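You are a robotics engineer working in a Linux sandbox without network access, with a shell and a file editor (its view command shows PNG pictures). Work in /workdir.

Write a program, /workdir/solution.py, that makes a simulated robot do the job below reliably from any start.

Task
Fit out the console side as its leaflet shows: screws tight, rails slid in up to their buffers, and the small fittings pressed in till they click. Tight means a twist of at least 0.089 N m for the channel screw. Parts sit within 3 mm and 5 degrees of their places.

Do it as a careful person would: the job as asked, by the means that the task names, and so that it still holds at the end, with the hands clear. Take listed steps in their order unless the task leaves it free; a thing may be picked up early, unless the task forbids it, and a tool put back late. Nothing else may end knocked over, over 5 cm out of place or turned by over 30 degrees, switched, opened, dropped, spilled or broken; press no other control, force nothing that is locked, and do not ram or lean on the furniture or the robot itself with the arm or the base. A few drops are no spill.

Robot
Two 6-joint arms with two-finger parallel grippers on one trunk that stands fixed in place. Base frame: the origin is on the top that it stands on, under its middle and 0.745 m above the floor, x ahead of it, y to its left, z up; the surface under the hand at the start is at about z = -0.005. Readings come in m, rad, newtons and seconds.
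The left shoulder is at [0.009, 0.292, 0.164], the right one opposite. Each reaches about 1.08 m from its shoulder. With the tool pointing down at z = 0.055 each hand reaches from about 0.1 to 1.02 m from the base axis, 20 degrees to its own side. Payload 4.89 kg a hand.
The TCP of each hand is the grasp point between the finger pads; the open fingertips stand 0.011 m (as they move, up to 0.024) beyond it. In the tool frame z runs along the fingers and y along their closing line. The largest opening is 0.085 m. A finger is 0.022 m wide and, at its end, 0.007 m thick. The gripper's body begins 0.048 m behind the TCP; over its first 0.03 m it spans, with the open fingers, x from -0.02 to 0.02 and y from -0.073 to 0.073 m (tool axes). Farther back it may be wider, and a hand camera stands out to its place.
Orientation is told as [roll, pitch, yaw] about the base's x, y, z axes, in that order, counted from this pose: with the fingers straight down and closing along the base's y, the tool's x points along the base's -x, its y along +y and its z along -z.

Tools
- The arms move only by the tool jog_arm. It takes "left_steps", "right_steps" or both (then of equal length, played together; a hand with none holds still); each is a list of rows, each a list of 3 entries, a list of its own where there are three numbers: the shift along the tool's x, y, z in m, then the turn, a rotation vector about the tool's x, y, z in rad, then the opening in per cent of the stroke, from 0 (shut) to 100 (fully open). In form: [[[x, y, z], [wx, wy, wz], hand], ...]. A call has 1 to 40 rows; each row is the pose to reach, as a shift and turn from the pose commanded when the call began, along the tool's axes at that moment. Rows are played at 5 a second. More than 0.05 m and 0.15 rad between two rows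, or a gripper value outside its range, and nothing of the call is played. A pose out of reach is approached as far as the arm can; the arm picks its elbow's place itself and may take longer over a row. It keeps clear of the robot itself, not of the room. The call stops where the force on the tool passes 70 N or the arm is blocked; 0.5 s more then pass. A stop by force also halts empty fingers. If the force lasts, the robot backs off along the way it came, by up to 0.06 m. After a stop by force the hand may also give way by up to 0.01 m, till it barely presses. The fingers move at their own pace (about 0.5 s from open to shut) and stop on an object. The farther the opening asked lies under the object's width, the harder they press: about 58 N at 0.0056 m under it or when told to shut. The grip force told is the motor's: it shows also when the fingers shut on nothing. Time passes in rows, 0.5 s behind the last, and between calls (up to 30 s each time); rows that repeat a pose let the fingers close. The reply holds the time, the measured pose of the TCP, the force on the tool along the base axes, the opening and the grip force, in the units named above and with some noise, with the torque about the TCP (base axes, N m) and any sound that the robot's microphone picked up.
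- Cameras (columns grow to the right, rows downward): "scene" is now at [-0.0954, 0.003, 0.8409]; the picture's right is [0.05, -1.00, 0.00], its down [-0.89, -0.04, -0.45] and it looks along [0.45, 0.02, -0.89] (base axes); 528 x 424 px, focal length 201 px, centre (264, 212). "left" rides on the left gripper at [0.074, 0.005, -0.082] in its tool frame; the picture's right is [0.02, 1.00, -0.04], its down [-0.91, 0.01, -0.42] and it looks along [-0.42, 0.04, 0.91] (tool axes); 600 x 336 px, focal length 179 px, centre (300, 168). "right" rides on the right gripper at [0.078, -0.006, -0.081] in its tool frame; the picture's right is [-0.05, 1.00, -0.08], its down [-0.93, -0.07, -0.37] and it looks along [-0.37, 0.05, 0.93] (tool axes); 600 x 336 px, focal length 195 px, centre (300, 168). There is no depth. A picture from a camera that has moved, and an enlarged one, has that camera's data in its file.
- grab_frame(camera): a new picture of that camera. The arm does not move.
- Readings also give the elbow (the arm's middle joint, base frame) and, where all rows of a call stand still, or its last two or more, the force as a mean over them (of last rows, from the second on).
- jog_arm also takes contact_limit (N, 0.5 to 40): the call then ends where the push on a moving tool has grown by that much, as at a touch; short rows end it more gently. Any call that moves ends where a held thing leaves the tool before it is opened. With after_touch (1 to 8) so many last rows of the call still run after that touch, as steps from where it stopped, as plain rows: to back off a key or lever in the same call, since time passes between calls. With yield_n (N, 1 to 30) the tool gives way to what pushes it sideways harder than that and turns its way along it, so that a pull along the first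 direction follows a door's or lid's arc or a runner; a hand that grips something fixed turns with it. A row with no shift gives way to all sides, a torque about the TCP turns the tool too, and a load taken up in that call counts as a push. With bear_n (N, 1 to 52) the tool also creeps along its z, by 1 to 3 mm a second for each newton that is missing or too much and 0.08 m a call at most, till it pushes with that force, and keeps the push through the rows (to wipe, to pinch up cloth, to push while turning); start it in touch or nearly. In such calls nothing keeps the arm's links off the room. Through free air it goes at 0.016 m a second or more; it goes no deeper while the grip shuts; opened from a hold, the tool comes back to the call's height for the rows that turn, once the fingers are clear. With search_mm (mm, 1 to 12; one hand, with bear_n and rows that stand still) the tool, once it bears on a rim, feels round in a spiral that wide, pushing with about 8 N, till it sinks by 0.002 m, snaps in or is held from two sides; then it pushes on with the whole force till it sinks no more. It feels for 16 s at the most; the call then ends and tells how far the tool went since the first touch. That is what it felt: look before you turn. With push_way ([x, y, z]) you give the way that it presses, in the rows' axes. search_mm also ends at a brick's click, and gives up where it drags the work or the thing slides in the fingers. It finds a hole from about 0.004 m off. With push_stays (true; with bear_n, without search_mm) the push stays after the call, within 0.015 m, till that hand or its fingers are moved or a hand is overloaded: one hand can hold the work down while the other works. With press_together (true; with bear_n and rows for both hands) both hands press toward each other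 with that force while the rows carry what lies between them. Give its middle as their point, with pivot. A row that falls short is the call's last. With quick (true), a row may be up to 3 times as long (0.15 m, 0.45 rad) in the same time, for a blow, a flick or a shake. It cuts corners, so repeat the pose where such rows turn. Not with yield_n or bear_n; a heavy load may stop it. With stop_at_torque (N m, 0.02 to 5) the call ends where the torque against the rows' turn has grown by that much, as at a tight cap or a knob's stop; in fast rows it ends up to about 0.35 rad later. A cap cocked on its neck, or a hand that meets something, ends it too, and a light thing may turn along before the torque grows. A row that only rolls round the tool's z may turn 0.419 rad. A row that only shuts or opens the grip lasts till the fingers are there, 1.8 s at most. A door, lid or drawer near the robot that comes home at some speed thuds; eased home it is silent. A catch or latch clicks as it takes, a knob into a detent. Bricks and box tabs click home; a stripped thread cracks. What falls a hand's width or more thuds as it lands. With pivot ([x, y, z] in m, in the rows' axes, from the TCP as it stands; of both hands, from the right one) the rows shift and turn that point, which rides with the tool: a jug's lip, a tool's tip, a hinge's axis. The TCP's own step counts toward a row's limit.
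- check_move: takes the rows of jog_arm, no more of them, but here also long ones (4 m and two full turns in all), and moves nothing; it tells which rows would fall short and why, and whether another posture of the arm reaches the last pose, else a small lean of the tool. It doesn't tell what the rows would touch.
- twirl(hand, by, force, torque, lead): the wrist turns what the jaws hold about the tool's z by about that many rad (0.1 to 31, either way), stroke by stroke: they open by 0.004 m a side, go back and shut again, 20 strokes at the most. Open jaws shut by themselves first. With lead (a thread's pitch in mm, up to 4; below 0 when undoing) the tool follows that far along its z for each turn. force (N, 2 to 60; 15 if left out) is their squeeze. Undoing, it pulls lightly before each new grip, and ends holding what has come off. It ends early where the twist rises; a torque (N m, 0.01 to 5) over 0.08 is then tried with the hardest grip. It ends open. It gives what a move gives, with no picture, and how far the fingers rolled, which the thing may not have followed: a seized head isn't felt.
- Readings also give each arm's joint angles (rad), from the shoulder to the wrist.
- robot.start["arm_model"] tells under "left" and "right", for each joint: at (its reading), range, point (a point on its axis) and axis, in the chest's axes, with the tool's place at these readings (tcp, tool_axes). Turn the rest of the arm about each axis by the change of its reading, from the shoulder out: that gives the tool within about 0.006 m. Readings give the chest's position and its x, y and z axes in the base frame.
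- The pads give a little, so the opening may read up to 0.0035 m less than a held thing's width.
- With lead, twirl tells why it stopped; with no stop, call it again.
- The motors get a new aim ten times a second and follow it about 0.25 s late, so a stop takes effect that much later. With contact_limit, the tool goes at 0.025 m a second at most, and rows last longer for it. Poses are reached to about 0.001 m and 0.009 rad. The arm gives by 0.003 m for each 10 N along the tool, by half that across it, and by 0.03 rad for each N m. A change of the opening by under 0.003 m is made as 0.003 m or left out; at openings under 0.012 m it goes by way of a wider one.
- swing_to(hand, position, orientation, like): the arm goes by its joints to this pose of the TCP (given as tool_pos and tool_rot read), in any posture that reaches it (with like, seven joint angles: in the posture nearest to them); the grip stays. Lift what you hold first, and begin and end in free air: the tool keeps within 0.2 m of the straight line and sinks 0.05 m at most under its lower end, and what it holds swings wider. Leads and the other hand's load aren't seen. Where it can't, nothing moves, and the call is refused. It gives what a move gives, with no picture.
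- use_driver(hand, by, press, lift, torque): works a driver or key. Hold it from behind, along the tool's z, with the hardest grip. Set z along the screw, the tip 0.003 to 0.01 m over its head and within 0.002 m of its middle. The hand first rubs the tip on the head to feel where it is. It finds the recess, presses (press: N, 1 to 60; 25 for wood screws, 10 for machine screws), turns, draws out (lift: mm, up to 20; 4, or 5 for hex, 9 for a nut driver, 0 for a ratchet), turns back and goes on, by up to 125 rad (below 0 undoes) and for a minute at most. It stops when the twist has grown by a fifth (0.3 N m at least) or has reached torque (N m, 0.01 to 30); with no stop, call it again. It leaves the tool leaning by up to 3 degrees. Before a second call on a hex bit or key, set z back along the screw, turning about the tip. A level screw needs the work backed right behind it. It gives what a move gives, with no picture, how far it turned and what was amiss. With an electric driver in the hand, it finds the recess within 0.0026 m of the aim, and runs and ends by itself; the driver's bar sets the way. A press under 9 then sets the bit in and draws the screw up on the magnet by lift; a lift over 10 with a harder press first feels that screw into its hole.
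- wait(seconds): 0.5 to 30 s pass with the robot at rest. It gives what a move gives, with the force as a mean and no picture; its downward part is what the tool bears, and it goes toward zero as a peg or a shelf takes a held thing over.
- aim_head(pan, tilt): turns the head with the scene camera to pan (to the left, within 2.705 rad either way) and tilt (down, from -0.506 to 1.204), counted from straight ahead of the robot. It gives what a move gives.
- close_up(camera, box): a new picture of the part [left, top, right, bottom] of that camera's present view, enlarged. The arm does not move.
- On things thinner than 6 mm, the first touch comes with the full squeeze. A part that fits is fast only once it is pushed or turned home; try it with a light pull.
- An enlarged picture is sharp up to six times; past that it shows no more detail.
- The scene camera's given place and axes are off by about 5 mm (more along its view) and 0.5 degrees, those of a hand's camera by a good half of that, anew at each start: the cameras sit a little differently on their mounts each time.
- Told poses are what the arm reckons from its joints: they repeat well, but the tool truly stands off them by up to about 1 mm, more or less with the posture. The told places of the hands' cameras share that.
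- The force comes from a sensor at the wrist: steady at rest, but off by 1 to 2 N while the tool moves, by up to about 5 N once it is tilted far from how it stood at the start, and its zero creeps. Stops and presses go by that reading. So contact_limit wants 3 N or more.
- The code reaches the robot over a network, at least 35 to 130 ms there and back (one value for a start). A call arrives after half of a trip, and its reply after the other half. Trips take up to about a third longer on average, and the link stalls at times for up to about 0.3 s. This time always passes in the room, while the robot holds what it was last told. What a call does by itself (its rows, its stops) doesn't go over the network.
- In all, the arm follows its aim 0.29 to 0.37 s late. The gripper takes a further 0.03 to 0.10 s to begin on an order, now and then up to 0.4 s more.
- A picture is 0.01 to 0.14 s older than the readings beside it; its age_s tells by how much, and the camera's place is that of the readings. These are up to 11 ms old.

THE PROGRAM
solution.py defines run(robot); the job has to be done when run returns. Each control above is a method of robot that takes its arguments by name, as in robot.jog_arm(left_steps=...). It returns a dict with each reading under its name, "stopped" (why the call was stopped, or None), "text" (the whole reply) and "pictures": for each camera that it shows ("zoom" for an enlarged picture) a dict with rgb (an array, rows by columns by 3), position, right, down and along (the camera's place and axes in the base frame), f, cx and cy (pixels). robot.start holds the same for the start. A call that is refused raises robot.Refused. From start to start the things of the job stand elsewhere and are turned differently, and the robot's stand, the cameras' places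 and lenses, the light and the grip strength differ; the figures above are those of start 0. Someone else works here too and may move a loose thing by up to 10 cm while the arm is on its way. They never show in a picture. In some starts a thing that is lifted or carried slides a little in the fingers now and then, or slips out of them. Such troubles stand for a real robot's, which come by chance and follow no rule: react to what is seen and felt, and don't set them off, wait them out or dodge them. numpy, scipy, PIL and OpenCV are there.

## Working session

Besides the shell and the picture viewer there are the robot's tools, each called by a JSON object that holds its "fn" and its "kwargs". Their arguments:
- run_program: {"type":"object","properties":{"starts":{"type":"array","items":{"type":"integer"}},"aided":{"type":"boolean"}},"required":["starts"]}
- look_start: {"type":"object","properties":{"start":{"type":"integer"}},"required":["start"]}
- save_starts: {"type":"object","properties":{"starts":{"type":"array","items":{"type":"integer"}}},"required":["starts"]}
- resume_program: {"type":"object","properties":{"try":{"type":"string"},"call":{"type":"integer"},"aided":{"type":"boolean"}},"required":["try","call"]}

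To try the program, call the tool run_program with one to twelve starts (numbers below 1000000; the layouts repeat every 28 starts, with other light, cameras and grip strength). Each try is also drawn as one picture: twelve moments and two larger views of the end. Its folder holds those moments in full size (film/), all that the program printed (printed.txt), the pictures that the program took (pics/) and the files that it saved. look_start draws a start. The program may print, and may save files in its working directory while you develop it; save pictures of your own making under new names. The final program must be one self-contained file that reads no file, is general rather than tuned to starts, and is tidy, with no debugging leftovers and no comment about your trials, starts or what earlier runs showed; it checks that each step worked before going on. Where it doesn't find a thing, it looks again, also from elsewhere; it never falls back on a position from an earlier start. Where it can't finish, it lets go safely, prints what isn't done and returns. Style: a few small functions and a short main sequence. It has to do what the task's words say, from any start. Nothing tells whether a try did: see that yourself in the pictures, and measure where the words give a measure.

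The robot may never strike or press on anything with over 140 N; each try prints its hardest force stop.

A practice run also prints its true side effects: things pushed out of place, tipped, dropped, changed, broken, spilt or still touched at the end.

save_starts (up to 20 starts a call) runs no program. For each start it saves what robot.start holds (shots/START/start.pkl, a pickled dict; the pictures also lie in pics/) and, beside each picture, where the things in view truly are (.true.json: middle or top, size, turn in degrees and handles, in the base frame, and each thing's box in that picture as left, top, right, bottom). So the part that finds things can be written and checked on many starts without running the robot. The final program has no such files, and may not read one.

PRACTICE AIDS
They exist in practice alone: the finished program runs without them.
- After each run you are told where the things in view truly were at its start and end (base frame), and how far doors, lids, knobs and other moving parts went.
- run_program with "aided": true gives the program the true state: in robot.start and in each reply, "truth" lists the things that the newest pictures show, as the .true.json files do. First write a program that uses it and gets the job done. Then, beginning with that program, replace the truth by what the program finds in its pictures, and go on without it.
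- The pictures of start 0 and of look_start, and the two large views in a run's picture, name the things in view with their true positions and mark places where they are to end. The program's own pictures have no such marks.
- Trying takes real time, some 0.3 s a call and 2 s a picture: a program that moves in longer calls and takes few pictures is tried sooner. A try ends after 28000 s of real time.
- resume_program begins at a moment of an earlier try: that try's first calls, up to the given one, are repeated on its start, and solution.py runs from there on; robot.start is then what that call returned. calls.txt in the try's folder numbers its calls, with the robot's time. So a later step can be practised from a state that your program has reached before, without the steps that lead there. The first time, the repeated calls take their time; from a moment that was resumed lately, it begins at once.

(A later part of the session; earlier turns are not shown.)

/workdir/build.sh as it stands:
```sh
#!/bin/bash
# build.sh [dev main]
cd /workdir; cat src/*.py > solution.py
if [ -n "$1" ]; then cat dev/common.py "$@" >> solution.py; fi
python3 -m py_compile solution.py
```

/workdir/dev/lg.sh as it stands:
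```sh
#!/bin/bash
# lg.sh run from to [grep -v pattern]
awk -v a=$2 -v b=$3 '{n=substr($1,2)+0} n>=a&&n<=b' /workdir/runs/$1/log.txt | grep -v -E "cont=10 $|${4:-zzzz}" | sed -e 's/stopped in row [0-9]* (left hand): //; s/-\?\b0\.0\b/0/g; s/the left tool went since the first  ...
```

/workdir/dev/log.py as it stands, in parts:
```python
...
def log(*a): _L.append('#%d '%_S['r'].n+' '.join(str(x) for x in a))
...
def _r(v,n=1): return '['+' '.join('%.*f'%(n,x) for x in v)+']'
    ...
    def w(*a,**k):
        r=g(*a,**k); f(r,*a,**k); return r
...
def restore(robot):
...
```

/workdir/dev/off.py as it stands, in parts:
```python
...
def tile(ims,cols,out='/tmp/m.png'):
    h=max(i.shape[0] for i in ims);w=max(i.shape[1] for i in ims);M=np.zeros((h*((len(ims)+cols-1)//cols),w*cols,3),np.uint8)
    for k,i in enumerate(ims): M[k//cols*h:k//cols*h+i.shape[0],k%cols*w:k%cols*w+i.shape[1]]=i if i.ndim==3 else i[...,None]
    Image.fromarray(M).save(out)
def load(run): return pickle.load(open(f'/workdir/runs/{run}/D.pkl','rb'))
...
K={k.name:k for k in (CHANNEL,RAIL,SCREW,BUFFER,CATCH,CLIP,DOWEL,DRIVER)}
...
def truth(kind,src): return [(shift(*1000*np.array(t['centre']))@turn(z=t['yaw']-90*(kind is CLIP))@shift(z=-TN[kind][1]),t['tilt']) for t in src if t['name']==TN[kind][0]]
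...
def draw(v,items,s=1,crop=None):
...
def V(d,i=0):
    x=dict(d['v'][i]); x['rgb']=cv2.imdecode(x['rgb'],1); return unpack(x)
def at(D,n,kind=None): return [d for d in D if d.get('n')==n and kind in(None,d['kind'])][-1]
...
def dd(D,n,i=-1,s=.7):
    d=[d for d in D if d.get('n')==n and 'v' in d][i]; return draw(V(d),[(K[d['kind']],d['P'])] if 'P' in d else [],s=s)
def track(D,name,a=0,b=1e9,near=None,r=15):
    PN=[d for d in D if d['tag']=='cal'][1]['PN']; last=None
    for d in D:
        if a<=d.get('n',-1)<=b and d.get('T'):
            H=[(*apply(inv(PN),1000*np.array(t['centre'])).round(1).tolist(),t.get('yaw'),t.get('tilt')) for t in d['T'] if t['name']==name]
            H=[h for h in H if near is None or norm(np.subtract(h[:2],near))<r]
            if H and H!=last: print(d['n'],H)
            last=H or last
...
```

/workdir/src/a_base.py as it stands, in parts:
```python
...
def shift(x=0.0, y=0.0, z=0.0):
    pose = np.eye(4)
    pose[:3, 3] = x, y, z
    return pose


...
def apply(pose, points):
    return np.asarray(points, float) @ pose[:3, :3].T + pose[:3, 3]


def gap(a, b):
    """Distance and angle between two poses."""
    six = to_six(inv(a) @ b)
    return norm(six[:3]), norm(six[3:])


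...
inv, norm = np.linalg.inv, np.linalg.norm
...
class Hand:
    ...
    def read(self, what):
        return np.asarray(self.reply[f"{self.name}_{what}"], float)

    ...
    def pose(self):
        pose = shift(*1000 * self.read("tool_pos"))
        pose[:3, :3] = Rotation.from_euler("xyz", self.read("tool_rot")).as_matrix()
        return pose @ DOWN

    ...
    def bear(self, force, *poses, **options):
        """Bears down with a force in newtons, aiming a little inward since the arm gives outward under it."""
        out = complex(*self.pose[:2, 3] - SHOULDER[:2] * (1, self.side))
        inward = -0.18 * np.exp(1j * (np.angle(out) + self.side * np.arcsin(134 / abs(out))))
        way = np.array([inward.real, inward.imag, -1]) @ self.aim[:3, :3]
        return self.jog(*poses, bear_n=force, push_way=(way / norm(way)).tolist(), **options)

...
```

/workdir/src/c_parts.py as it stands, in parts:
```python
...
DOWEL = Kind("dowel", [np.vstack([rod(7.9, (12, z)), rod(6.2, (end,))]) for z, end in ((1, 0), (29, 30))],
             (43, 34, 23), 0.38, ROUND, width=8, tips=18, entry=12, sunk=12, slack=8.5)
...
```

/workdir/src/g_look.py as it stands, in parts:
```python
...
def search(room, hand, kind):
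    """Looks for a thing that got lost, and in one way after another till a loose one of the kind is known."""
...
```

```bash
cd /workdir && W=200 dev/lg.sh 065_start54 1024 1420 'height\|find' | cut -c1-200 | head -70; echo; W=200 dev/lg.sh 065_start302 985 1002 'xxx' | cut -c1-260; cat dev/off.py
```

```text
#1032 CHANGES 0.9[-108 106 12] 0.8[109 -102 12] 0.7[109 106 12]
#1038 find dowel 0.43[282 21] 0.38[364 22] 0.35[404 -119]
#1038 find dowel 0.47[282 21] 0.42[366 22] 0.34[404 -119]
#1108 PLAN dowel at [404 -119 -38 0 120] tool [395 -104 2 38 120] c547 w8 goal [110 -107 -12 0 120] tool [101 -92 28 38 120]
#1111 spot dowel 0.33 [-0.9 -5.7 0 0 0 0] 
#1113 spot dowel 0.37 [-2.7 -6.4 0 0 0 0] 
#1117 !! not taken dowel w18.0 False
#1124 find dowel 0.42[215 -112] 0.42[295 -113] 0.41[348 20] 0.33[264 21]
#1124 find dowel 0.53[295 -113] 0.52[255 -113] 0.52[215 -112] 0.45[348 20] 0.45[334 -113] 0.38[374 -112] 0.36[264 21]
#1133 CHANGES 0.9[-106 105 12] 0.8[110 -102 12] 0.6[110 106 12]
#1139 find dowel 0.39[282 21] 0.32[362 22] 0.31[404 -119]
#1139 find dowel 0.43[282 21] 0.37[260 21] 0.33[362 22] 0.31[404 -119]
#1148 CHANGES 0.9[-107 105 12] 0.7[110 -102 5] 0.6[109 105 12]
#1157 LOCATE dowel 0.50 [-89 115 20 81 -175] true[19.1 11.6 5.0]t0
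#1160 PLAN dowel at [-118 112 25 99 5] tool [-81 115 31 60 5] c183 w8 goal [110 -107 -12 0 15] tool [99 -110 24 39 -165]
#1163 spot dowel 0.66 [0.2 12.0 -1.6 40.0 0 6.1] true[19.4 -8.9 6.7]t0
#1163 !! not taken dowel w15.9 True
#1166 PLAN dowel at [-97 107 20 81 144] tool [-125 127 36 45 144] c185 w8 goal [110 -107 -12 0 -45] tool [118 -115 24 36 -45]
#1169 spot dowel 0.31 [-1.0 -9.0 6.8 -6.0 0 -0.9] true[-18.4 -0.3 -13.5]t0
#1171 spot dowel 0.88 [-1.7 -10.5 11.2 -55.7 0 -8.5] true[-18.0 1.1 -16.5]t0
#1171 !! not taken dowel w15.9 True
#1174 PLAN dowel at [-111 135 25 99 -92] tool [-112 98 39 60 -90] c243 w9 goal [110 -107 -12 0 -45] tool [97 -93 22 39 132]
#1178 spot dowel 0.47 [-0.7 1.4 4.8 0.4 0 0.1] true[18.7 -0.2 11.7]t0
#1180 spot dowel 0.46 [-1.1 3.4 7.3 3.9 0 0.6] true[19.0 -0.9 9.3]t0
#1184 !! not taken dowel w16.8 False
#1195 CHANGES 0.9[-107 105 12] 0.8[110 -101 12] 0.6[109 106 12]
#1253 PLAN dowel at [415 -112 -38 0 112] tool [409 -96 2 38 112] c1146 w8 goal [110 -107 -12 0 105] tool [106 -90 28 38 105]
#1256 spot dowel 0.57 [2.2 0.4 0 0 0 0] 
#1258 spot dowel 0.94 [-2.0 0 0 0 0 0] 
#1258 !! not taken dowel w18.0 True
#1318 PLAN dowel at [415 -112 -38 0 112] tool [408 -96 2 38 112] c1146 w8 goal [110 -107 -12 0 105] tool [106 -90 28 38 105]
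#1321 spot dowel 0.59 [1.9 0.1 0 0 0 0] 
#1323 spot dowel 0.92 [-1.9 0 0 0 0 0] 
#1327 !! not taken dowel w18.0 False
#1334 find dowel 0.40[348 17] 0.38[277 17] 0.38[386 -22] 0.33[382 -24] 0.31[370 21]
#1334 find dowel 0.51[255 -113] 0.46[295 -113] 0.46[215 -112] 0.41[348 20] 0.38[277 17] 0.36[385 -23]
#1343 CHANGES 0.9[-108 106 12] 0.9[110 -102 12] 0.7[109 106 12]
#1349 find dowel 0.43[282 21] 0.42[367 22] 0.38[281 22] 0.32[267 21]
#1349 find dowel 0.50[282 21] 0.45[367 22] 0.32[267 21]
#1359 CHANGES 0.9[-107 106 12] 0.9[110 -102 12] 0.7[109 106 12]
#1369 LOCATE dowel 0.50 [-101 123 2 40 -146] true[11.5 10.8 -2.9]t0
#1384 PLAN dowel at [-117 112 25 140 34] tool [-94 128 26 15 34] c213 w8 goal [131 -77 4 90 -135] tool [123 -93 25 38 25]
#1387 spot dowel 0.92 [1.1 -7.7 -0.9 -15.6 0 -18.9] true[12.7 -1.6 3.5]t0
#1387 !! not taken dowel w15.9 True
#1391 PLAN dowel at [-104 122 2 40 -121] tool [-111 110 36 30 -121] c268 w8 goal [110 -107 -12 0 60] tool [116 -97 23 10 60]
#1394 spot dowel 0.74 [-5.7 -1.4 4.7 -0.3 0 -0.4] true[-7.0 -0.3 -8.2]t0
#1394 !! not taken dowel w15.7 True
#1397 PLAN dowel at [-106 115 2 40 -122] tool [-118 96 36 0 58] c179 w8 goal [110 -107 -12 0 60] tool [113 -102 29 40 60]
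#1400 spot dowel 1.51 [-0.9 -0.2 0.8 0.2 0 0.3] true[-6.1 -0.1 -8.9]t0
#1402 spot dowel 1.02 [1.5 0.9 -1.3 2.1 0 2.5] true[-7.6 -0.4 -7.7]t0
#1402 !! not taken dowel w15.7 False
#1412 CHANGES 0.9[156 -56 8] 0.9[-107 105 12] 0.7[109 -101 5]

#985 jog l [111.5 109.3 -5.7] F [-2 -2 10] w7.6 bear=10 
#986 jog l [111.3 109.2 -6.9] F [-1 0 19] w7.6 bear=20 
#992 jog l [109.6 107.0 47.4] F [0 -2 4] w0.0 cont=6 touch
#993 jog l [109.6 106.8 47.2] F [1 -0 10] w0.0 bear=10 
#994 jog l [109.5 106.4 46.8] F [-0 -1 21] w0.0 bear=20 
#995 jog l [109.8 106.8 46.4] F [0 -1 31] w0.0 bear=30 
#996 jog l [109.7 107.1 46.1] F [-2 1 41] w0.0 bear=40 
#997 jog l [109.6 106.8 45.6] F [-2 2 55] w0.0 bear=52 
#998 jog l [108.2 106.1 40.8] F [-0 -2 4] w0.0 bear=50 heard: snap | the force on the tool passed its limit at 70 N (the readings are from after the stop)
#998 !! STOP heard: snap | the force on the tool passed its limit at 70 N (the readings are from after 
#999 jog l [108.1 106.4 40.1] F [-2 -1 44] w0.0 bear=45 
#1001 PART dowel
import glob,json,pickle,sys,time,re
_src=''.join(open(f).read() for f in sorted(glob.glob('/workdir/src/*.py')))
open('/tmp/all_src.py','w').write(_src)
exec(compile(_src,'/tmp/all_src.py','exec'))
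from PIL import Image
np.set_printoptions(precision=2,suppress=True,linewidth=200)
def six(p): return np.r_[p[:3,3],Rotation.from_matrix(p[:3,:3]).as_euler('xyz',degrees=True)]
def loadpic(f,corr=np.eye(4)):
    p=json.load(open(f[:-4]+'.json'));p['rgb']=np.array(Image.open(f).convert('RGB'));return View(p,corr)
def unpack(d):
    v=View.__new__(View);v.__dict__.update(d);v.rgb=v.rgb.astype(np.float32);return v
def ortho(v,P,xr,yr,s,gamma=1,grid=10):
    xs=np.arange(xr[0],xr[1],1/s);ys=np.arange(yr[1],yr[0],-1/s)
    X,Y=np.meshgrid(xs,ys);px=v.project(apply(P,np.dstack([X,Y,0*X]))).astype(np.float32)
    im=cv2.remap(v.rgb,px,None,cv2.INTER_CUBIC);im=(255*(np.clip(im,0,255)/255)**gamma).astype(np.uint8)
    if grid:
        for x in range(int(np.ceil(xr[0]/grid))*grid,int(xr[1]),grid):
            c=int(round((x-xr[0])*s));im[::4,min(c,im.shape[1]-1)]=(0,255,0);cv2.putText(im,str(x),(c+1,10),0,.33,(255,255,0))
        for y in range(int(np.ceil(yr[0]/grid))*grid,int(yr[1]),grid):
            r=min(int(round((yr[1]-y)*s)),im.shape[0]-1);im[r,::4]=(0,255,0);cv2.putText(im,str(y),(1,r-1),0,.33,(255,255,0))
    return im
def tile(ims,cols,out='/tmp/m.png'):
    h=max(i.shape[0] for i in ims);w=max(i.shape[1] for i in ims);M=np.zeros((h*((len(ims)+cols-1)//cols),w*cols,3),np.uint8)
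    for k,i in enumerate(ims): M[k//cols*h:k//cols*h+i.shape[0],k%cols*w:k%cols*w+i.shape[1]]=i if i.ndim==3 else i[...,None]
    Image.fromarray(M).save(out)
def load(run): return pickle.load(open(f'/workdir/runs/{run}/D.pkl','rb'))
def small(im,s): return cv2.resize(np.asarray(im).astype(np.uint8),None,fx=s,fy=s,interpolation=cv2.INTER_AREA)
K={k.name:k for k in (CHANNEL,RAIL,SCREW,BUFFER,CATCH,CLIP,DOWEL,DRIVER)}
TN={CHANNEL:('runner channel',3.75),RAIL:('runner rail',13),SCREW:('channel screw',8),BUFFER:('runner buffer',10.5),CATCH:('release catch',5),CLIP:('panel clip',5),DOWEL:('fluted dowel',15),DRIVER:('electric cross screwdriver',153)}
def truth(kind,src): return [(shift(*1000*np.array(t['centre']))@turn(z=t['yaw']-90*(kind is CLIP))@shift(z=-TN[kind][1]),t['tilt']) for t in src if t['name']==TN[kind][0]]
def whiteof(D):
    PN=[d for d in D if d['tag']=='cal'][0]['PN']; v=unpack([d for d in D if d['tag']=='done'][0]['v']); wh=np.median(v.sample(v.rgb,v.project(apply(PN,[(x,0,0) for x in range(-30,60,10)]))),0); return wh/wh.mean()
def viewof(d,wh=1,hand='L',PN=None):
    v=unpack(d['v']); v.rgb=(v.rgb/wh).astype(np.float32)
    if 'screens' not in d['v']:
        v.screens=[] if 'scene' in d['tag'] else finger_solids(d[hand],d['w'] if hand=='L' else 70)
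        if PN is not None: v.screens.append(planes_of(box((195,435),(-140,40),(-42,TRAY_TOP)))@inv(PN))
    return v
def draw(v,items,s=1,crop=None):
    im=np.clip(v.rgb,0,255).astype(np.uint8); im=cv2.resize(im,None,fx=s,fy=s,interpolation=cv2.INTER_CUBIC if s>1 else cv2.INTER_AREA)
    for kind,P,*txt in items:
        t=Trace(kind,P,v,.3)
        px=(v.project(apply(P,t.points))+.5)*s
        for p,i in zip(px,t.inside): im[int(p[1]),int(p[0])]=(0,255,0) if i else (255,255,0)
        if txt and len(px): cv2.putText(im,txt[0],tuple(px.mean(0).astype(int)+(8,0)),0,.4,(0,255,255))
    if crop and len(px):
        c=np.clip(px.mean(0).astype(int),(crop[0]//2,crop[1]//2),(im.shape[1]-crop[0]//2,im.shape[0]-crop[1]//2)); im=im[c[1]-crop[1]//2:c[1]+crop[1]//2,c[0]-crop[0]//2:c[0]+crop[0]//2]
    return im
K.update({k.name:k for k in (BIT,STAND,LEAFLET)})
def V(d,i=0):
    x=dict(d['v'][i]); x['rgb']=cv2.imdecode(x['rgb'],1); return unpack(x)
def at(D,n,kind=None): return [d for d in D if d.get('n')==n and kind in(None,d['kind'])][-1]
def roomof(D,n=1e9):
    s=[d for d in D if d['tag']=='snap' and d['n']<=n][-1]; room=Room([d for d in D if d['tag']=='cal'][1]['PN'])
    room.things=[Thing(K[k],np.array(p),f,m) for k,p,f,m in s['things']]; return room
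def dd(D,n,i=-1,s=.7):
    d=[d for d in D if d.get('n')==n and 'v' in d][i]; return draw(V(d),[(K[d['kind']],d['P'])] if 'P' in d else [],s=s)
def track(D,name,a=0,b=1e9,near=None,r=15):
    PN=[d for d in D if d['tag']=='cal'][1]['PN']; last=None
    for d in D:
        if a<=d.get('n',-1)<=b and d.get('T'):
            H=[(*apply(inv(PN),1000*np.array(t['centre'])).round(1).tolist(),t.get('yaw'),t.get('tilt')) for t in d['T'] if t['name']==name]
            H=[h for h in H if near is None or norm(np.subtract(h[:2],near))<r]
            if H and H!=last: print(d['n'],H)
            last=H or last
def fakehand(room,side=1):
    class H:
        aim=room.panel@shift(0,0,200); width=20
        def grip(o): pass
        def reaches(*a): return True
    H.side=side; H.opening=20; H.load=None; H.neutral=turn(z=-45*side)@DOWN; H.aim=H.aim@H.neutral; return H
def pp(room,P): P=inv(room.panel)@P; return np.round([*P[:3,3],np.degrees(np.arccos(np.clip(P[2,2],-1,1))),np.degrees(np.arctan2(P[1,2],P[0,2]))]).astype(int)
def glances(run):
    # picture number of each grab_frame call of the left hand
    L=sorted((int(re.search(r'(\d+)_left.png',f).group(1)),f) for f in glob.glob(f'runs/{run}/pics/*_left.png'))
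    C=[int(l.split()[0]) for l in open(f'runs/{run}/calls.txt') if 'grab_frame' in l]
    return dict(zip(C[::-1],[f for _,f in L][::-1]))
```

```bash
cd /workdir && sed -n '/^class Hand/,$p' src/a_base.py
```

```text
class Hand:
    """One arm with its gripper and its camera."""

    def __init__(self, robot, name):
        self.robot, self.name, self.side = robot, name, 1 if name == "left" else -1
        self.reply = robot.start
        self.aim = self.pose
        self.neutral = turn(z=-45 * self.side) @ DOWN  # from here the wrist can roll either way
        self.opening = STROKE
        self.wide = View(robot.start["pictures"][name])
        self.mount = inv(self.pose) @ self.wide.told
        self.correction, self.white = np.eye(4), 1.0
        self.panel = None  # as this arm reckons it
        self.load = None
        self.clicked = False

    def read(self, what):
        return np.asarray(self.reply[f"{self.name}_{what}"], float)

    @property
    def pose(self):
        pose = shift(*1000 * self.read("tool_pos"))
        pose[:3, :3] = Rotation.from_euler("xyz", self.read("tool_rot")).as_matrix()
        return pose @ DOWN

    @property
    def width(self):
        return 1000 * float(self.read("gripper_width"))

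    @property
    def load_pose(self):
        return self.pose @ self.load.pose

    def with_load_at(self, pose):
        return pose @ inv(self.load.pose)

    def steps(self, poses):
        """The poses as rows for this arm, with turns that run on past half a circle."""
        rows, way = [], np.zeros(3)
        for six in (to_six(inv(self.aim) @ pose) for pose in poses):
            other_way = six[3:] * (1 - 360 / max(norm(six[3:]), 1e-9))
            way = other_way if norm(other_way - way) < norm(six[3:] - way) else six[3:]
            rows.append([(six[:3] / 1000).tolist(), np.radians(way).tolist(), 100 * self.opening / STROKE])
        return {f"{self.name}_steps": rows}

    def reaches(self, *poses):
        """Whether the arm can go through the poses without meeting the robot itself or a joint's end."""
        try:
            text = self.robot.check_move(**self.steps(poses))["text"]
        except self.robot.Refused:
            return False
        return "every row is in reach" in text

    def jog(self, *poses, step=35.0, rows=0, **options):
        """Goes through the poses and stays for some rows. Tells why it stopped early, if it did."""
        path = in_steps((self.aim,) + poses, step)
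        path += [poses[-1]] * max(rows, 1 - len(path))
        for k in range(0, len(path), 40):
            part = path[k:k + 40]
            self.reply = self.robot.jog_arm(**self.steps(part), **options)
            self.aim = self.pose if self.reply["stopped"] or "bear_n" in options else part[-1]
            self.clicked |= "snap" in self.reply["text"]
            if self.reply["stopped"]:
                break
        return self.reply["stopped"]

    def move(self, *poses, step=35.0, rows=0):
        """Goes through the poses in free air."""
        for _ in range(3):
            if self.jog(*poses, step=step, rows=rows):
                raise Trouble(f"the {self.name} arm was {self.reply['stopped']}")
            distance, angle = gap(poses[-1], self.pose)
            if distance < 2 and angle < 1:
                return
            self.aim, poses = self.pose, poses[-1:]
            if norm(self.read("contact_force")) > 14:
                break
        raise Trouble(f"the {self.name} arm does not get to its aim")

    def lift(self, height, step=35.0):
        self.move(shift(z=height) @ self.aim, step=step)

    def back_off(self):
        """Draws the fingers back and up, as far as the arm can."""
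        back = self.aim @ shift(z=-15)
        self.jog(back, shift(z=25) @ back, rows=2)
        if gap(self.aim, self.pose)[0] > 2:
            self.aim = self.pose

    def bear(self, force, *poses, **options):
        """Bears down with a force in newtons, aiming a little inward since the arm gives outward under it."""
        out = complex(*self.pose[:2, 3] - SHOULDER[:2] * (1, self.side))
        inward = -0.18 * np.exp(1j * (np.angle(out) + self.side * np.arcsin(134 / abs(out))))
        way = np.array([inward.real, inward.imag, -1]) @ self.aim[:3, :3]
        return self.jog(*poses, bear_n=force, push_way=(way / norm(way)).tolist(), **options)

    def feel_for_hole(self, reach):
        """Rubs the load round on what it touches. Tells whether it is in a hole then."""
        return "sank" in str(self.bear(10, self.aim, rows=2, search_mm=reach))

    def rub(self, force, radius):
        """Bears down while going twice round a small circle."""
        self.bear(force, *(shift(radius * np.cos(a), radius * np.sin(a)) @ self.aim for a in range(13)), self.aim, rows=3)

    def press(self, *forces):
        """Presses straight down with one force after the other, till something clicks."""
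        spot = self.pose[:2, 3]
        for force in forces:
            if not self.clicked:
                astray = self.pose[:2, 3] - spot - 0.15 * self.read("contact_force")[:2]
                self.bear(force, shift(*-astray * (norm(astray) > 0.5)) @ self.aim, rows=6)

    def settle(self):
        self.reply = self.robot.wait(seconds=0.5)

    def grip(self, opening):
        self.opening = float(np.clip(opening, 0, STROKE))
        self.jog(self.aim, rows=2)

    def check_grip(self):
        if abs(self.width - self.load.width) > 2:
            raise Trouble(f"the {self.load.kind.name} has slipped")

    def view_from(self, tool):
        """The camera's field of view with the tool at this pose."""
        self.wide.pose, self.wide.screens = tool @ self.mount @ self.correction, finger_solids(tool, self.opening)
        return self.wide

    def glance(self):
        return self.look(self.pose[:3, 3], self.wide.size[0])

    def look(self, points, margin):
        """A picture from the hand's camera, enlarged round the points."""
        area = self.view_from(self.pose).box_round(points, margin)
        picture = self.robot.close_up(camera=self.name, box=area)["pictures"]["zoom"]
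        return View(picture, self.correction, self.white, finger_solids(self.pose, self.width))
```

```bash
cd /workdir; W=200 dev/lg.sh 065_start24 780 850 'height\|find' | cut -c1-200 | head -40; echo;  W=200 dev/lg.sh 065_start52 960 1090 'height' | cut -c1-200 | head -60
cat > /tmp/a.py <<'E'
exec(open('dev/off.py').read())
D=load('065_start54')
ims=[dd(D,n) for n in (914,916,924)]
d=at(D,924); ims.append(draw(V(d),[(DOWEL,d['guess'])],s=.7))
tile(ims,2)
track(D,'fluted dowel',920,1100,near=(110,-107))
E
python /tmp/a.py
```

```text
#781 jog l [-0.5 -106.6 47.5] F [0 -1 2] w0.0 cont=6 touch
#782 jog l [-0.2 -106.5 47.2] F [-1 -1 11] w0.0 bear=10 
#783 jog l [0.1 -106.5 46.9] F [0 -1 21] w0.0 bear=20 
#784 jog l [0.1 -106.4 45.6] F [0 0 31] w0.0 bear=30 
#785 jog l [-1.1 -107.8 40.0] F [1 -1 41] w0.0 bear=40 heard: snap
#786 jog l [-1.2 -107.3 39.8] F [-0 -2 45] w0.0 bear=45 
#788 PART dowel
#793 PLAN dowel at [414 -117 -38 0 129] tool [402 -101 0 45 129] c1054 w8 goal [110 -107 -12 0 135] tool [96 -93 26 45 135]
#796 spot dowel 0.90 [-0.5 -0.5 0 0 0 0] true[0.4 -0.6 0]t0
#798 spot dowel 0.93 [0.1 0.4 0 0 0 0] true[0.3 -1.0 0]t0
#799 jog l [401.0 -98.8 2.9] F [1 1 3] w85.1 cont=10 left hand out of reach, approached as far as the arm can: row 4 (row 4: the arm would meet the robot's body; short by 0.003 m and 0 rad)
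#799 !! not taken dowel w85.1 True
#805 !! no plan dowel
#805 !! TROUBLE the dowel cannot be gripped
#813 find dowel 0.74[415 -117] 0.57[416 -117] 0.46[349 14] 0.33[277 15]
#813 find dowel 0.76[415 -117] 0.55[416 -117] 0.49[255 -115] 0.47[349 14] 0.44[215 -115] 0.44[294 -115] 0.35[277 14]
#815 PLAN dowel at [415 -117 -38 0 120] tool [406 -102 2 38 120] c1346 w8 goal [110 -107 -12 0 120] tool [101 -92 28 38 120]
#818 spot dowel 0.96 [0 0 0 0 0 0] true[0.4 -0.8 0]t0
#820 spot dowel 0.96 [0.1 0.2 0 0 0 0] true[0.4 -1.0 0]t0
#832 check_load dowel 0.75 [0 -0.5 0.1 0 0 0] true[1.6 0.2 0.3]t1
#834 jog l [109.8 -106.1 0.1] F [1 1 3] w8.1 cont=5 touch
#834 height 12.1
#835 jog l [108.9 -111.7 -5.1] F [4 -9 8] w8.1 bear=10 sear=3 went: [-0.0042, 0.0027, -0.0059]
#835 height 6.9
#836 jog l [109.1 -110.2 -5.1] F [-2 -4 5] w8.1 bear=4 
#837 jog l [109.2 -109.9 -5.2] F [-1 -2 11] w8.1 bear=10 
#838 jog l [109.5 -109.7 -8.0] F [-0 -6 20] w8.1 bear=20 
#844 jog l [110.7 -107.1 48.2] F [1 -0 2] w0.0 cont=6 touch
#845 jog l [110.0 -107.2 47.8] F [-0 -2 11] w0.0 bear=10 
#846 jog l [110.9 -106.8 47.5] F [1 -1 19] w0.0 bear=20 
#847 jog l [111.4 -107.0 45.5] F [0 -1 32] w0.0 bear=30 
#848 jog l [110.7 -107.3 41.0] F [-1 -2 40] w0.0 bear=40 heard: snap
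#849 jog l [110.7 -107.2 40.9] F [1 -3 44] w0.0 bear=45 

#961 check_load dowel 1.21 [0 -0.3 0.1 0 0 0] true[-0.9 0.2 0.1]t1
#963 jog l [0.2 -107.4 -1.1] F [-1 -1 0] w7.4 cont=5 touch
#964 jog l [-0.3 -108.5 -5.9] F [-1 -2 1] w7.4 bear=10 sear=3 went: [-0.0008, 0.002, -0.0048] | it sank and bears again, or is held from two sides
#965 jog l [-0.4 -108.6 -5.9] F [-3 -0 12] w7.4 bear=10 
#966 jog l [-0.3 -108.3 -6.6] F [-2 -2 19] w7.4 bear=20 
#972 jog l [-0.2 -106.8 47.1] F [0 -0 2] w0.0 cont=6 touch
#973 jog l [-0.3 -107.1 46.8] F [1 -1 11] w0.0 bear=10 
#974 jog l [0.3 -106.7 46.5] F [0 -1 22] w0.0 bear=20 
#975 jog l [-0.5 -107.3 42.2] F [1 -1 25] w0.0 bear=30 heard: snap
#976 jog l [0.1 -107.0 40.7] F [1 -2 44] w0.0 bear=45 
#978 PART dowel
#984 !! no plan dowel
#984 !! TROUBLE the dowel cannot be gripped
#993 find dowel 0.48[294 -116] 0.45[414 -117] 0.45[334 -116] 0.44[254 -116] 0.35[416 -117] 0.33[358 14]
#993 find dowel 0.52[294 -116] 0.52[254 -116] 0.51[214 -116] 0.49[414 -117] 0.45[334 -116] 0.39[373 -116] 0.37[416 -117]
#998 !! no plan dowel
#998 !! TROUBLE the dowel cannot be gripped
#1006 find dowel 0.46[416 -117] 0.45[254 -116] 0.44[214 -116] 0.43[334 -116] 0.43[294 -116] 0.31[359 14]
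#1006 find dowel 0.52[214 -116] 0.52[414 -117] 0.48[254 -116] 0.45[416 -117] 0.45[294 -115] 0.42[333 -116]
#1009 PLAN dowel at [214 -116 -38 0 15] tool [214 -116 4 0 15] c0 w8 goal [110 -107 -12 0 15] tool [110 -107 30 0 15]
#1012 spot dowel 0.73 [-1.6 -0.8 0 0 0 0] 
#1014 spot dowel 0.52 [0.3 0.1 0 0 0 0] 
#1018 !! not taken dowel w17.9 False
#1025 find dowel 0.49[254 -116] 0.46[334 -115] 0.45[413 -116] 0.42[416 -117] 0.42[294 -115] 0.32[359 14]
#1025 find dowel 0.58[254 -116] 0.50[294 -115] 0.50[214 -115] 0.49[334 -115] 0.48[413 -116] 0.42[416 -117] 0.41[373 -114]
#1030 !! no plan dowel
#1030 !! TROUBLE the dowel cannot be gripped
#1038 find dowel 0.48[214 -116] 0.44[294 -116] 0.35[418 -119] 0.33[359 14]
#1038 find dowel 0.59[214 -115] 0.48[414 -117] 0.48[254 -116] 0.47[294 -116] 0.41[333 -116] 0.35[418 -119]
#1041 PLAN dowel at [214 -115 -38 0 45] tool [214 -115 4 0 45] c2 w8 goal [110 -107 -12 0 45] tool [110 -107 30 0 45]
#1044 spot dowel 0.78 [-1.7 -0.5 0 0 0 0] 
#1046 spot dowel 0.55 [0 0.1 0 0 0 0] 
#1050 !! not taken dowel w17.9 False
#1057 find dowel 0.46[413 -116] 0.45[214 -116] 0.43[294 -116] 0.42[334 -115] 0.32[416 -118]
#1057 find dowel 0.56[214 -115] 0.50[413 -116] 0.47[294 -116] 0.46[254 -116] 0.43[334 -115] 0.34[416 -118]
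#1059 PLAN dowel at [413 -116 -38 0 120] tool [404 -101 2 38 120] c1046 w8 goal [110 -107 -12 0 120] tool [101 -92 28 38 120]
#1062 spot dowel 0.82 [0.2 -0.5 0 0 0 0] true[-1.1 0.3 -0.1]t0
#1064 spot dowel 0.85 [0 -0.2 0 0 0 0] true[-1.1 0.5 -0.1]t0
#1076 check_load dowel 0.60 [0 0.2 0 0 0 0] true[0.4 -0.1 -0.1]t1
#1078 jog l [110.1 -107.8 -0.2] F [-0 -0 0] w8.2 cont=5 touch
#1079 jog l [109.4 -110.3 -5.7] F [-0 -2 1] w8.2 bear=10 sear=3 went: [-0.0024, 0.0017, -0.0058] | it sank and bears again, or is held from two sides
#1080 jog l [109.5 -110.2 -5.7] F [-5 1 5] w8.2 bear=4 
#1081 jog l [109.8 -109.8 -7.3] F [-4 0 10] w8.2 bear=10 
#1082 jog l [109.8 -109.3 -10.0] F [-1 0 19] w8.2 bear=20 
#1088 jog l [110.4 -106.8 44.2] F [-0 -1 2] w0.0 cont=6 touch
#1089 jog l [110.0 -106.7 43.9] F [-1 -2 9] w0.0 bear=10 
#1090 jog l [110.7 -107.1 41.0] F [1 0 18] w0.0 bear=20 heard: snap
924 [(110.1, -108.5, 28.4, -103.0, 1)]
1023 [(110.9, -107.4, 7.4, -100.0, 4)]
```

View /tmp/m.png

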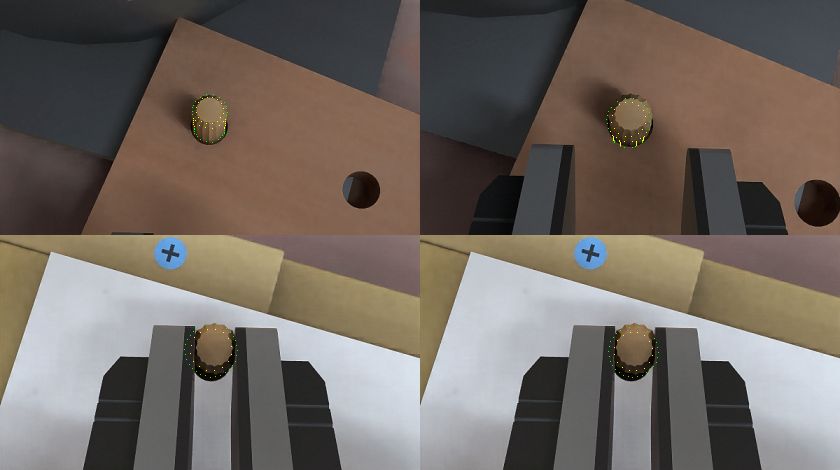

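```bash
cd /workdir && cat > /tmp/cl.py <<'E'
import glob,re,collections,numpy as np
st=collections.defaultdict(collections.Counter); rows=[]
for f in sorted(glob.glob('runs/05[3-9]_start*/log.txt')+glob.glob('runs/06*_start*/log.txt')):
    T=open(f).read(); parts=re.split(r'#\d+ PART ',T)[1:]
    for i,p in enumerate(parts):
        k=p.split()[0]
        if k not in('dowel','clip','catch','buffer'): continue
        L=[l for l in p.split('\n') if 'bear=' in l or 'snap' in l]
        s=[j for j,l in enumerate(L) if 'snap' in l]
        if not s: tag='none'
        else:
            l=L[s[0]]; m=re.search(r'bear=(\d+)',l); tag=('tip' if 'w0.0' in l else 'grip')+(m.group(1) if m else '?')
            if tag=='tip50': tag+='_%d'%sum('bear=50' in x for x in L[:s[0]+1])
        if 'does not click' in p: tag='NOCLICK'
        st[k][tag]+=1
        if tag in('NOCLICK','none') or 'tip50' in tag:
            pl=re.findall(r'PLAN.*',p); w=re.findall(r'went: (\[.*?\])',p)
            print(f.split('/')[1],k,tag,re.findall(r'goal .*',pl[0])[0] if pl else '',w[:1])
for k in st: print(k,sorted(st[k].items()))
E
python /tmp/cl.py
```

```text
053_start15 clip none goal [131 45 0 0 90] tool [131 41 31 10 -90] []
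053_start16 dowel none goal [-110 -107 -12 0 0] tool [-110 -107 30 0 0] []
053_start32 clip none  []
054_start15 dowel none goal [110 -107 -12 0 15] tool [114 -106 31 10 15] []
056_start61 dowel NOCLICK goal [110 -107 -12 0 120] tool [100 -90 28 38 120] []
056_start63 dowel tip50_2 goal [110 -107 -12 0 0] tool [102 -107 31 20 -180] []
056_start65 buffer NOCLICK goal [92 -45 3 0 0] tool [92 -45 39 0 0] []
056_start68 dowel none goal [110 -107 -12 0 -0] tool [110 -107 30 0 -0] []
056_start73 dowel NOCLICK goal [0 -107 -12 0 15] tool [0 -107 30 0 15] []
057_start62 dowel none goal [110 -107 -12 0 -15] tool [106 -106 31 10 165] []
057_start71 dowel NOCLICK goal [0 -107 -12 0 0] tool [-4 -107 31 10 180] []
057_start96 dowel none goal [110 -107 -12 0 -0] tool [102 -107 31 20 -180] []
059_start117 dowel NOCLICK goal [110 -107 -12 0 105] tool [105 -88 28 38 105] []
065_start302 dowel tip50_1 goal [110 107 -12 0 15] tool [110 107 30 0 15] []
065_start54 dowel NOCLICK goal [110 -107 -12 0 120] tool [103 -94 29 30 120] []
buffer [('NOCLICK', 1), ('grip20', 37), ('tip30', 67), ('tip40', 33)]
catch [('grip10', 1), ('grip20', 88), ('grip8', 1), ('tip20', 6), ('tip30', 42)]
clip [('grip20', 33), ('none', 2), ('tip20', 6), ('tip30', 65), ('tip40', 31)]
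dowel [('NOCLICK', 5), ('grip20', 11), ('grip?', 1), ('none', 5), ('tip10', 1), ('tip20', 32), ('tip30', 198), ('tip40', 120), ('tip50_1', 1), ('tip50_2', 1), ('tip52', 25)]
```

```bash
cd /workdir && cat > /tmp/cl2.py <<'E'
import re
for r in ['056_start61','056_start73','057_start71','059_start117','056_start65']:
    L=open(f'runs/{r}/log.txt').read().split('\n')
    i=[k for k,l in enumerate(L) if 'does not click' in l][0]
    j=max(k for k in range(i) if 'check_load' in L[k])
    print('==',r)
    for l in [l for l in L[j:i+5] if 'height' not in l and not re.search('bear=(10|20|30|40) $',l)]: print(re.sub(' +',' ',l)[:150])
E
python /tmp/cl2.py
```

```text
== 056_start61
#836 check_load dowel 0.42 [0.0 0.4 0.5 -0.0 0.0 -0.0] true[-1.4 0.2 -0.6]t7
#837 jog l [110.0 -106.8 4.3] F [-1 -2 1] w8.0 cont=10 
#838 jog l [110.0 -106.5 -0.1] F [-0 -2 1] w8.0 cont=5 stopped in row 6 (left hand): touch
#839 jog l [108.3 -109.2 -3.0] F [-2 -6 7] w7.6 bear=10 sear=3 the left tool went since the first touch: [-0.0016, 0.0014, -0.0031]
#847 jog l [110.2 -107.4 39.6] F [0 -2 1] w0.0 cont=6 
#848 !! TROUBLE the dowel does not click in
#859 CHANGES 1.7[104 -90 5] 0.9[-103 -103 5] 0.8[346 271 -37]
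#868 LOCATE dowel 1.94 [111 -110 4 88 113] true[0.5 -0.0 0.5]t89
#885 PLAN dowel at [111 -110 4 88 113] tool [103 -90 25 0 -67] c175 w8 goal [-44 -84 4 90 -135] tool [-60 -100 24 2 45]
#888 spot dowel 2.03 [-0.0 -0.1 0.1 -0.3 -0.0 -0.0] true[-0.5 -0.0 0.4]t89
== 056_start73
#785 check_load dowel 1.40 [0.0 -0.5 -0.5 -0.0 -0.0 -0.0] true[-0.7 0.6 0.6]t1
#786 jog l [0.2 -106.4 4.3] F [-0 0 -0] w7.7 cont=10 
#787 jog l [0.7 -106.3 -2.2] F [0 -1 -0] w7.7 cont=5 stopped in row 7 (left hand): touch
#788 jog l [-5.4 -107.5 -5.0] F [0 1 0] w7.7 bear=10 sear=3 the left tool went since the first touch: [-0.0013, 0.0061, -0.003] | stopped in row 2 (le
#789 jog l [-3.9 -107.9 -5.0] F [-2 9 6] w7.7 bear=4 
#797 jog l [-0.1 -106.9 50.3] F [0 -0 0] w0.0 cont=6 stopped in row 6 (left hand): touch
#802 jog l [1.5 -107.0 48.5] F [0 -11 51] w0.0 bear=52 
#803 jog l [1.8 -107.2 48.4] F [-1 -11 50] w0.0 bear=50 
#804 jog l [2.0 -107.4 48.2] F [-1 -11 51] w0.0 bear=50 
#806 !! TROUBLE the dowel does not click in
#817 CHANGES 1.4[-2 -108 19] 0.8[2 105 12] 0.7[-105 103 5]
#826 LOCATE dowel 1.89 [-2 -108 24 174 48] true[-0.2 0.4 -0.3]t5
#829 PLAN dowel at [0 -106 -6 6 -132] tool [-2 -109 36 6 -132] c0 w8 goal [0 -107 -12 0 -0] tool [0 -107 30 0 -0]
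#832 spot dowel 2.23 [-0.2 -0.3 0.0 0.0 -0.0 0.0] true[0.0 -0.1 0.2]t5
== 057_start71
#794 check_load dowel 1.74 [0.0 0.0 -0.1 -0.0 0.0 -0.0] true[0.0 -0.4 0.7]t1
#795 jog l [-0.9 -108.0 4.9] F [1 -0 1] w8.0 cont=10 
#796 jog l [-0.4 -108.1 -0.1] F [1 0 1] w8.0 cont=5 stopped in row 6 (left hand): touch
#797 jog l [-2.2 -101.9 -1.2] F [1 0 0] w7.5 bear=10 sear=3 the left tool went since the first touch: [0.0057, 0.0027, -0.0011] | stopped in row 2 (le
#798 jog l [-0.5 -106.0 -1.7] F [3 0 4] w7.5 bear=4 
#806 jog l [0.1 -107.2 39.5] F [0 1 0] w0.0 cont=6 
#807 !! TROUBLE the dowel does not click in
#818 CHANGES 1.8[16 -101 5] 0.9[-107 105 12] 0.8[2 104 12]
#827 LOCATE dowel 1.89 [25 -99 4 92 -165] true[0.3 0.3 -0.4]t89
#830 PLAN dowel at [-4 -107 4 88 15] tool [30 -98 22 60 15] c223 w8 goal [0 -107 -12 0 -165] tool [-16 -111 24 28 -165]
#833 spot dowel 2.34 [-0.0 -0.3 0.7 -0.3 0.0 -0.0] true[-1.0 0.5 -0.4]t89
== 059_start117
#859 check_load dowel 0.35 [0.0 -0.1 8.7 0.0 -0.0 0.0] true[-2.0 -0.2 -5.3]t6
#860 jog l [109.7 -106.8 3.9] F [1 0 -0] w7.6 cont=10 
#861 jog l [109.9 -106.7 -2.7] F [0 0 0] w7.6 cont=5 stopped in row 7 (left hand): touch
#862 jog l [103.2 -105.8 -5.2] F [-3 1 10] w7.6 bear=10 sear=5 the left tool went since the first touch: [0.0032, 0.005, -0.003]
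#863 jog l [108.5 -105.8 -6.0] F [1 1 5] w8.0 bear=4 
#871 jog l [110.2 -106.5 39.4] F [-0 0 -0] w0.0 cont=6 
#872 !! TROUBLE the dowel does not click in
#883 CHANGES 2.3[109 -88 5] 0.9[-386 224 -37] 0.9[-106 105 12]
#892 LOCATE dowel 1.07 [108 -80 4 92 -88] true[-0.3 -0.6 -0.1]t89
#913 PLAN dowel at [109 -110 4 88 92] tool [108 -88 25 0 90] c174 w9 goal [-44 -84 4 90 -135] tool [-61 -100 24 2 -137]
#916 spot dowel 1.83 [0.0 0.1 -0.8 0.4 0.0 0.0] true[-0.7 -0.7 0.9]t89
== 056_start65
#375 check_load buffer 0.55 [0.0 -0.3 0.0 -0.0 0.0 -0.0] true[1.9 -0.6 -3.1 -129.4]t90
#376 jog l [91.1 -45.3 14.4] F [1 -1 0] w26.0 cont=10 
#377 jog l [91.5 -45.1 13.3] F [1 -1 1] w26.0 cont=5 stopped in row 4 (left hand): touch
#378 jog l [88.7 -45.4 8.5] F [1 -0 0] w26.0 bear=10 sear=3 the left tool went since the first touch: [0.0, 0.0033, -0.0051] | stopped in row 2 (left 
#379 jog l [89.5 -44.9 8.5] F [2 6 6] w26.0 bear=4 
#387 jog l [92.1 -45.7 48.7] F [0 -1 1] w0.0 cont=6 stopped in row 7 (left hand): touch
#392 jog l [91.7 -45.9 48.3] F [-2 2 55] w0.0 bear=52 
#393 jog l [91.9 -45.9 48.3] F [-2 1 52] w0.0 bear=50 
#394 jog l [91.9 -45.9 48.3] F [-2 2 52] w0.0 bear=50 
#396 !! TROUBLE the buffer does not click in
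#407 CHANGES 2.4[82 -46 12] 0.4[216 -23 -21]
#416 LOCATE buffer 0.66 [93 -47 19 115 174] true[0.8 0.6 -0.1 -95.6]t66
#419 hole False
#437 PLAN buffer at [93 -47 18 115 174] tool [89 -47 38 1 -6] c242 w26 goal [127 -81 8 90 -135] tool [131 -77 27 25 45]
```

```bash
cd /workdir && cat > /tmp/sl.py <<'E'
exec(open('dev/off.py').read())
n=0
for f in sorted(glob.glob('runs/05[3-9]_start*/D.pkl')+glob.glob('runs/06*_start*/D.pkl')):
    r=f.split('/')[1]; D=load(r)
    for d in D:
        if d['tag']=='check_load' and not K[d['kind']].long:
            k=K[d['kind']]; n+=1
            slide=(d['P']-d['guess'])[:3,3]; ray=(d['frame']-d['v'][0]['pose'])[:3,3]; lat=norm(np.cross(slide,ray))/norm(ray)
            T=truth(k,d['T'])
            if not T: continue
            Q,t=min(T,key=lambda t:gap(t[0],d['guess'])[0]); ez=(Q-d['guess'])[2,3]
            acc=d['q']>.8 and lat>1.3
            if gap(Q,d['guess'])[0]<15 and (acc or abs(ez)>2): print(r,d['n'],k.name,'q%.2f'%d['q'],'slide %.1f true %.1f sin %.2f'%(slide[2],ez,lat/max(norm(slide),1e-6)),'ACC' if acc else '','t',t)
print(n)
E
python /tmp/sl.py | tail -50
```

```text
053_start15 238 screw q0.97 slide -1.5 true -2.5 sin 0.77  t 5
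053_start15 391 screw q0.44 slide 1.6 true 2.1 sin 0.78  t 34
053_start3 522 catch q0.64 slide -0.9 true 2.8 sin 0.14  t 0
053_start39 687 clip q0.92 slide -3.4 true -2.6 sin 0.65 ACC t 0
056_start57 654 catch q0.64 slide 0.1 true 4.2 sin 0.69  t 1
056_start65 375 buffer q0.55 slide 0.0 true -3.1 sin 1.00  t 90
057_start68 185 screw q0.95 slide 3.2 true 1.8 sin 0.66 ACC t 0
057_start89 1265 dowel q0.86 slide -0.0 true 3.3 sin 1.00  t 1
059_start117 859 dowel q0.35 slide 8.7 true 3.4 sin 0.04  t 6
060_start145 1111 dowel q1.00 slide -0.0 true 3.9 sin 0.60  t 1
060_start93 579 clip q1.82 slide -4.5 true -4.3 sin 0.63 ACC t 0
060_start95 239 screw q0.72 slide -0.1 true -2.5 sin 0.77  t 2
063_start102 817 dowel q1.12 slide -2.2 true -0.3 sin 0.61 ACC t 0
063_start173 606 clip q1.52 slide -3.9 true -3.8 sin 0.63 ACC t 0
063_start98 639 clip q1.27 slide -2.4 true -1.4 sin 0.59 ACC t 0
1099
```

```bash
cd /workdir; cat dev/state.py; cat dev/t9.py | head -20; python dev/state.py 065_start54 943; cat > dev/t10.py <<'E'
def trial(robot):
    room,hand,right=restore(robot)
    hand.opening=0
    seat=room.panel@shift(110,-107,0)
    def show(t): print(t,_r(apply(inv(room.panel),hand.pose[:3,3])),_r(hand.read('contact_force'),0),hand.clicked)
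    show('start')
    for force,radius in ((45,1.5),(45,2.5),(45,3.5),(25,3.5),(50,2)):
        if not hand.clicked:
            mid=shift(*(seat-hand.aim)[:2,3])@hand.aim
            hand.bear(force,*(shift(radius*np.cos(a),radius*np.sin(a))@mid for a in range(13)),mid,rows=3); show((force,radius))
E
./build.sh dev/log.py /tmp/state.py dev/t10.py; grep FOLLOW runs/065_start54/log.txt | tail -2; grep "cal left" runs/065_start54/log.txt
```

```text
# state.py run n -> /tmp/state.py
import pickle,sys,numpy as np
D=pickle.load(open(f'/workdir/runs/{sys.argv[1]}/D.pkl','rb')); S={d['hand']:[np.asarray(d[k]).tolist() for k in('PN','c','m','white')] for d in D if d['tag']=='cal'}
s=[d for d in D if d['tag']=='snap' and d['n']<=int(sys.argv[2])]; S['things']=s[-1]['things'] if s else []
open('/tmp/state.py','w').write('STATE='+repr(S)+'\n')
def trial(robot):
    room,L,R=restore(robot)
    def pic(n):
        v=L.look(apply(L.pose,box(50,50,(10,40))),5); cv2.imwrite('p%s.png'%n,np.clip(v.rgb[...,::-1],0,255).astype(np.uint8))
    def st(t): print(t,_p(L.pose@DOWN),_r(apply(inv(L.panel),L.pose[:3,3])),'w%.1f'%L.width,L.read('finger_force'),_r(L.read('contact_force')),_truth(DOWEL,L.panel@shift(415,-115,-38)@turn(z=113)))
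    back=-L.aim[:2,2]/norm(L.aim[:2,2]); L.opening=85
    print([(d,z,L.reaches(shift(*-d*back,z)@L.aim)) for d in(1.5,3,5,8) for z in(0,-2)])
    if FWD: L.jog(shift(*3*back,2)@L.aim); L.jog(shift(*-(FWD+3)*back,-2-DZ)@L.aim,rows=2)
    st('open'); L.grip(12); pic(0); st('12'); L.grip(0); pic(1); st('shut')
    L.load=Load(DOWEL,inv(L.pose)@L.panel@shift(415,-115,-38),L.width,L.panel@shift(415,-115,-38))
    n=robot.n; draw_out(L); pic(2); print('checks',robot.n-n-2,'w%.1f'%L.width,_truth(DOWEL,L.load_pose))
#553 FOLLOW [305.7 37.6 -96.5] true [0.6 0.4]
#627 FOLLOW [305.8 37.7 -96.6] true [-0.3 0.1]
#58 cal left [306.2 38.1 36.6 0.0 0.0 -96.5] [-0.4 -0.2 -0.0 0.0 0.0 -0.1] [1.04 0.96 1.  ]
```

{"fn": "resume_program", "kwargs": {"try": "065_start54", "call": 943, "aided": true}}

```text
start 54: the program ran to its end; ended at 1410 s after 7 calls; force stops 0; side effects: sp dowel5 is still touched; picture: runs/066_start54/film.png
truly, at the start (base frame, m): runner channel middle [0.228, 0.376, 0.008], turned -94.0 degrees; runner rail middle [0.386, 0.366, 0.017], turned -97.0 degrees; runner channel middle [0.304, 0.378, 0.008], turned -91.0 degrees; runner rail middle [0.481, 0.347, 0.017], turned -94.0 degrees; runner buffer middle [0.295, -0.174, 0.021], turned -86.0 degrees; release catch middle [0.297, -0.233, 0.016], turned -96.0 degrees; panel clip middle [0.246, -0.288, 0.016], turned -6.0 degrees; runner buffer middle [0.256, -0.243, 0.021], turned -90.0 degrees; release catch middle [0.287, -0.322, 0.016], turned -96.0 degrees; panel clip middle [0.239, -0.352, 0.016], turned -6.0 degrees; electric cross screwdriver middle [0.403, -0.316, 0.154], turned -114.0 degrees; way bar (green end pushed in: it drives in; red: o middle [0.399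, -0.314, 0.103], slid to 0.005 (shut -0.005, open 0.005); cross screwdriver middle [0.438, -0.24, 0.096], turned -114.0 degrees; console side leaflet middle [0.601, 0.154, 0.127], turned -103.0 degrees; tool block middle [0.421, -0.277, 0.03], turned -114.0 degrees; console side middle [0.306, 0.038, 0.028], turned -96.0 degrees
truly, at the end (base frame, m): runner channel middle [0.353, 0.054, 0.041], turned -96.0 degrees; runner rail middle [0.264, 0.074, 0.052], turned -96.0 degrees; runner channel middle [0.264, 0.064, 0.041], turned -96.0 degrees; runner rail middle [0.354, 0.063, 0.052], turned -97.0 degrees; runner buffer middle [0.251, -0.048, 0.05], turned -96.0 degrees; release catch middle [0.27, 0.123, 0.056], turned -96.0 degrees; panel clip middle [0.247, -0.087, 0.042], turned 84.0 degrees; runner buffer middle [0.34, -0.058, 0.05], turned -96.0 degrees; release catch middle [0.359, 0.113, 0.056], turned -96.0 degrees; panel clip middle [0.336, -0.097, 0.042], turned 84.0 degrees; fluted dowel middle [0.212, 0.159, 0.039], turned -109.0 degrees; fluted dowel middle [0.199, 0.05, 0.039], turned -108.0 degrees; fluted dowel middle [0.187, -0.06, 0.039], turned -102.0 degrees; console side middle [0.306, 0.038, 0.028], turned -96.0 degrees; cross screwdriver middle [0.438, -0.24, 0.096], turned -114.0 degrees; tool block middle [0.421, -0.278, 0.03], turned -114.0 degrees
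truly, parts that move: way bar (green end pushed in: it drives in; red: o slides from -5 (shut) to 5 (open) mm: 5 at the start, 5 to 5 on the way, 5 at the end
start [110.8 -104.8 45.3] [6 -2 50] False
(45, 1.5) [110.0 -104.7 45.2] [13 -5 44] False
(45, 2.5) [109.6 -107.5 44.7] [12 -2 44] False
(45, 3.5) [109.6 -108.2 40.9] [9 -1 44] True
calls 7 cpu 2 real 1741
```

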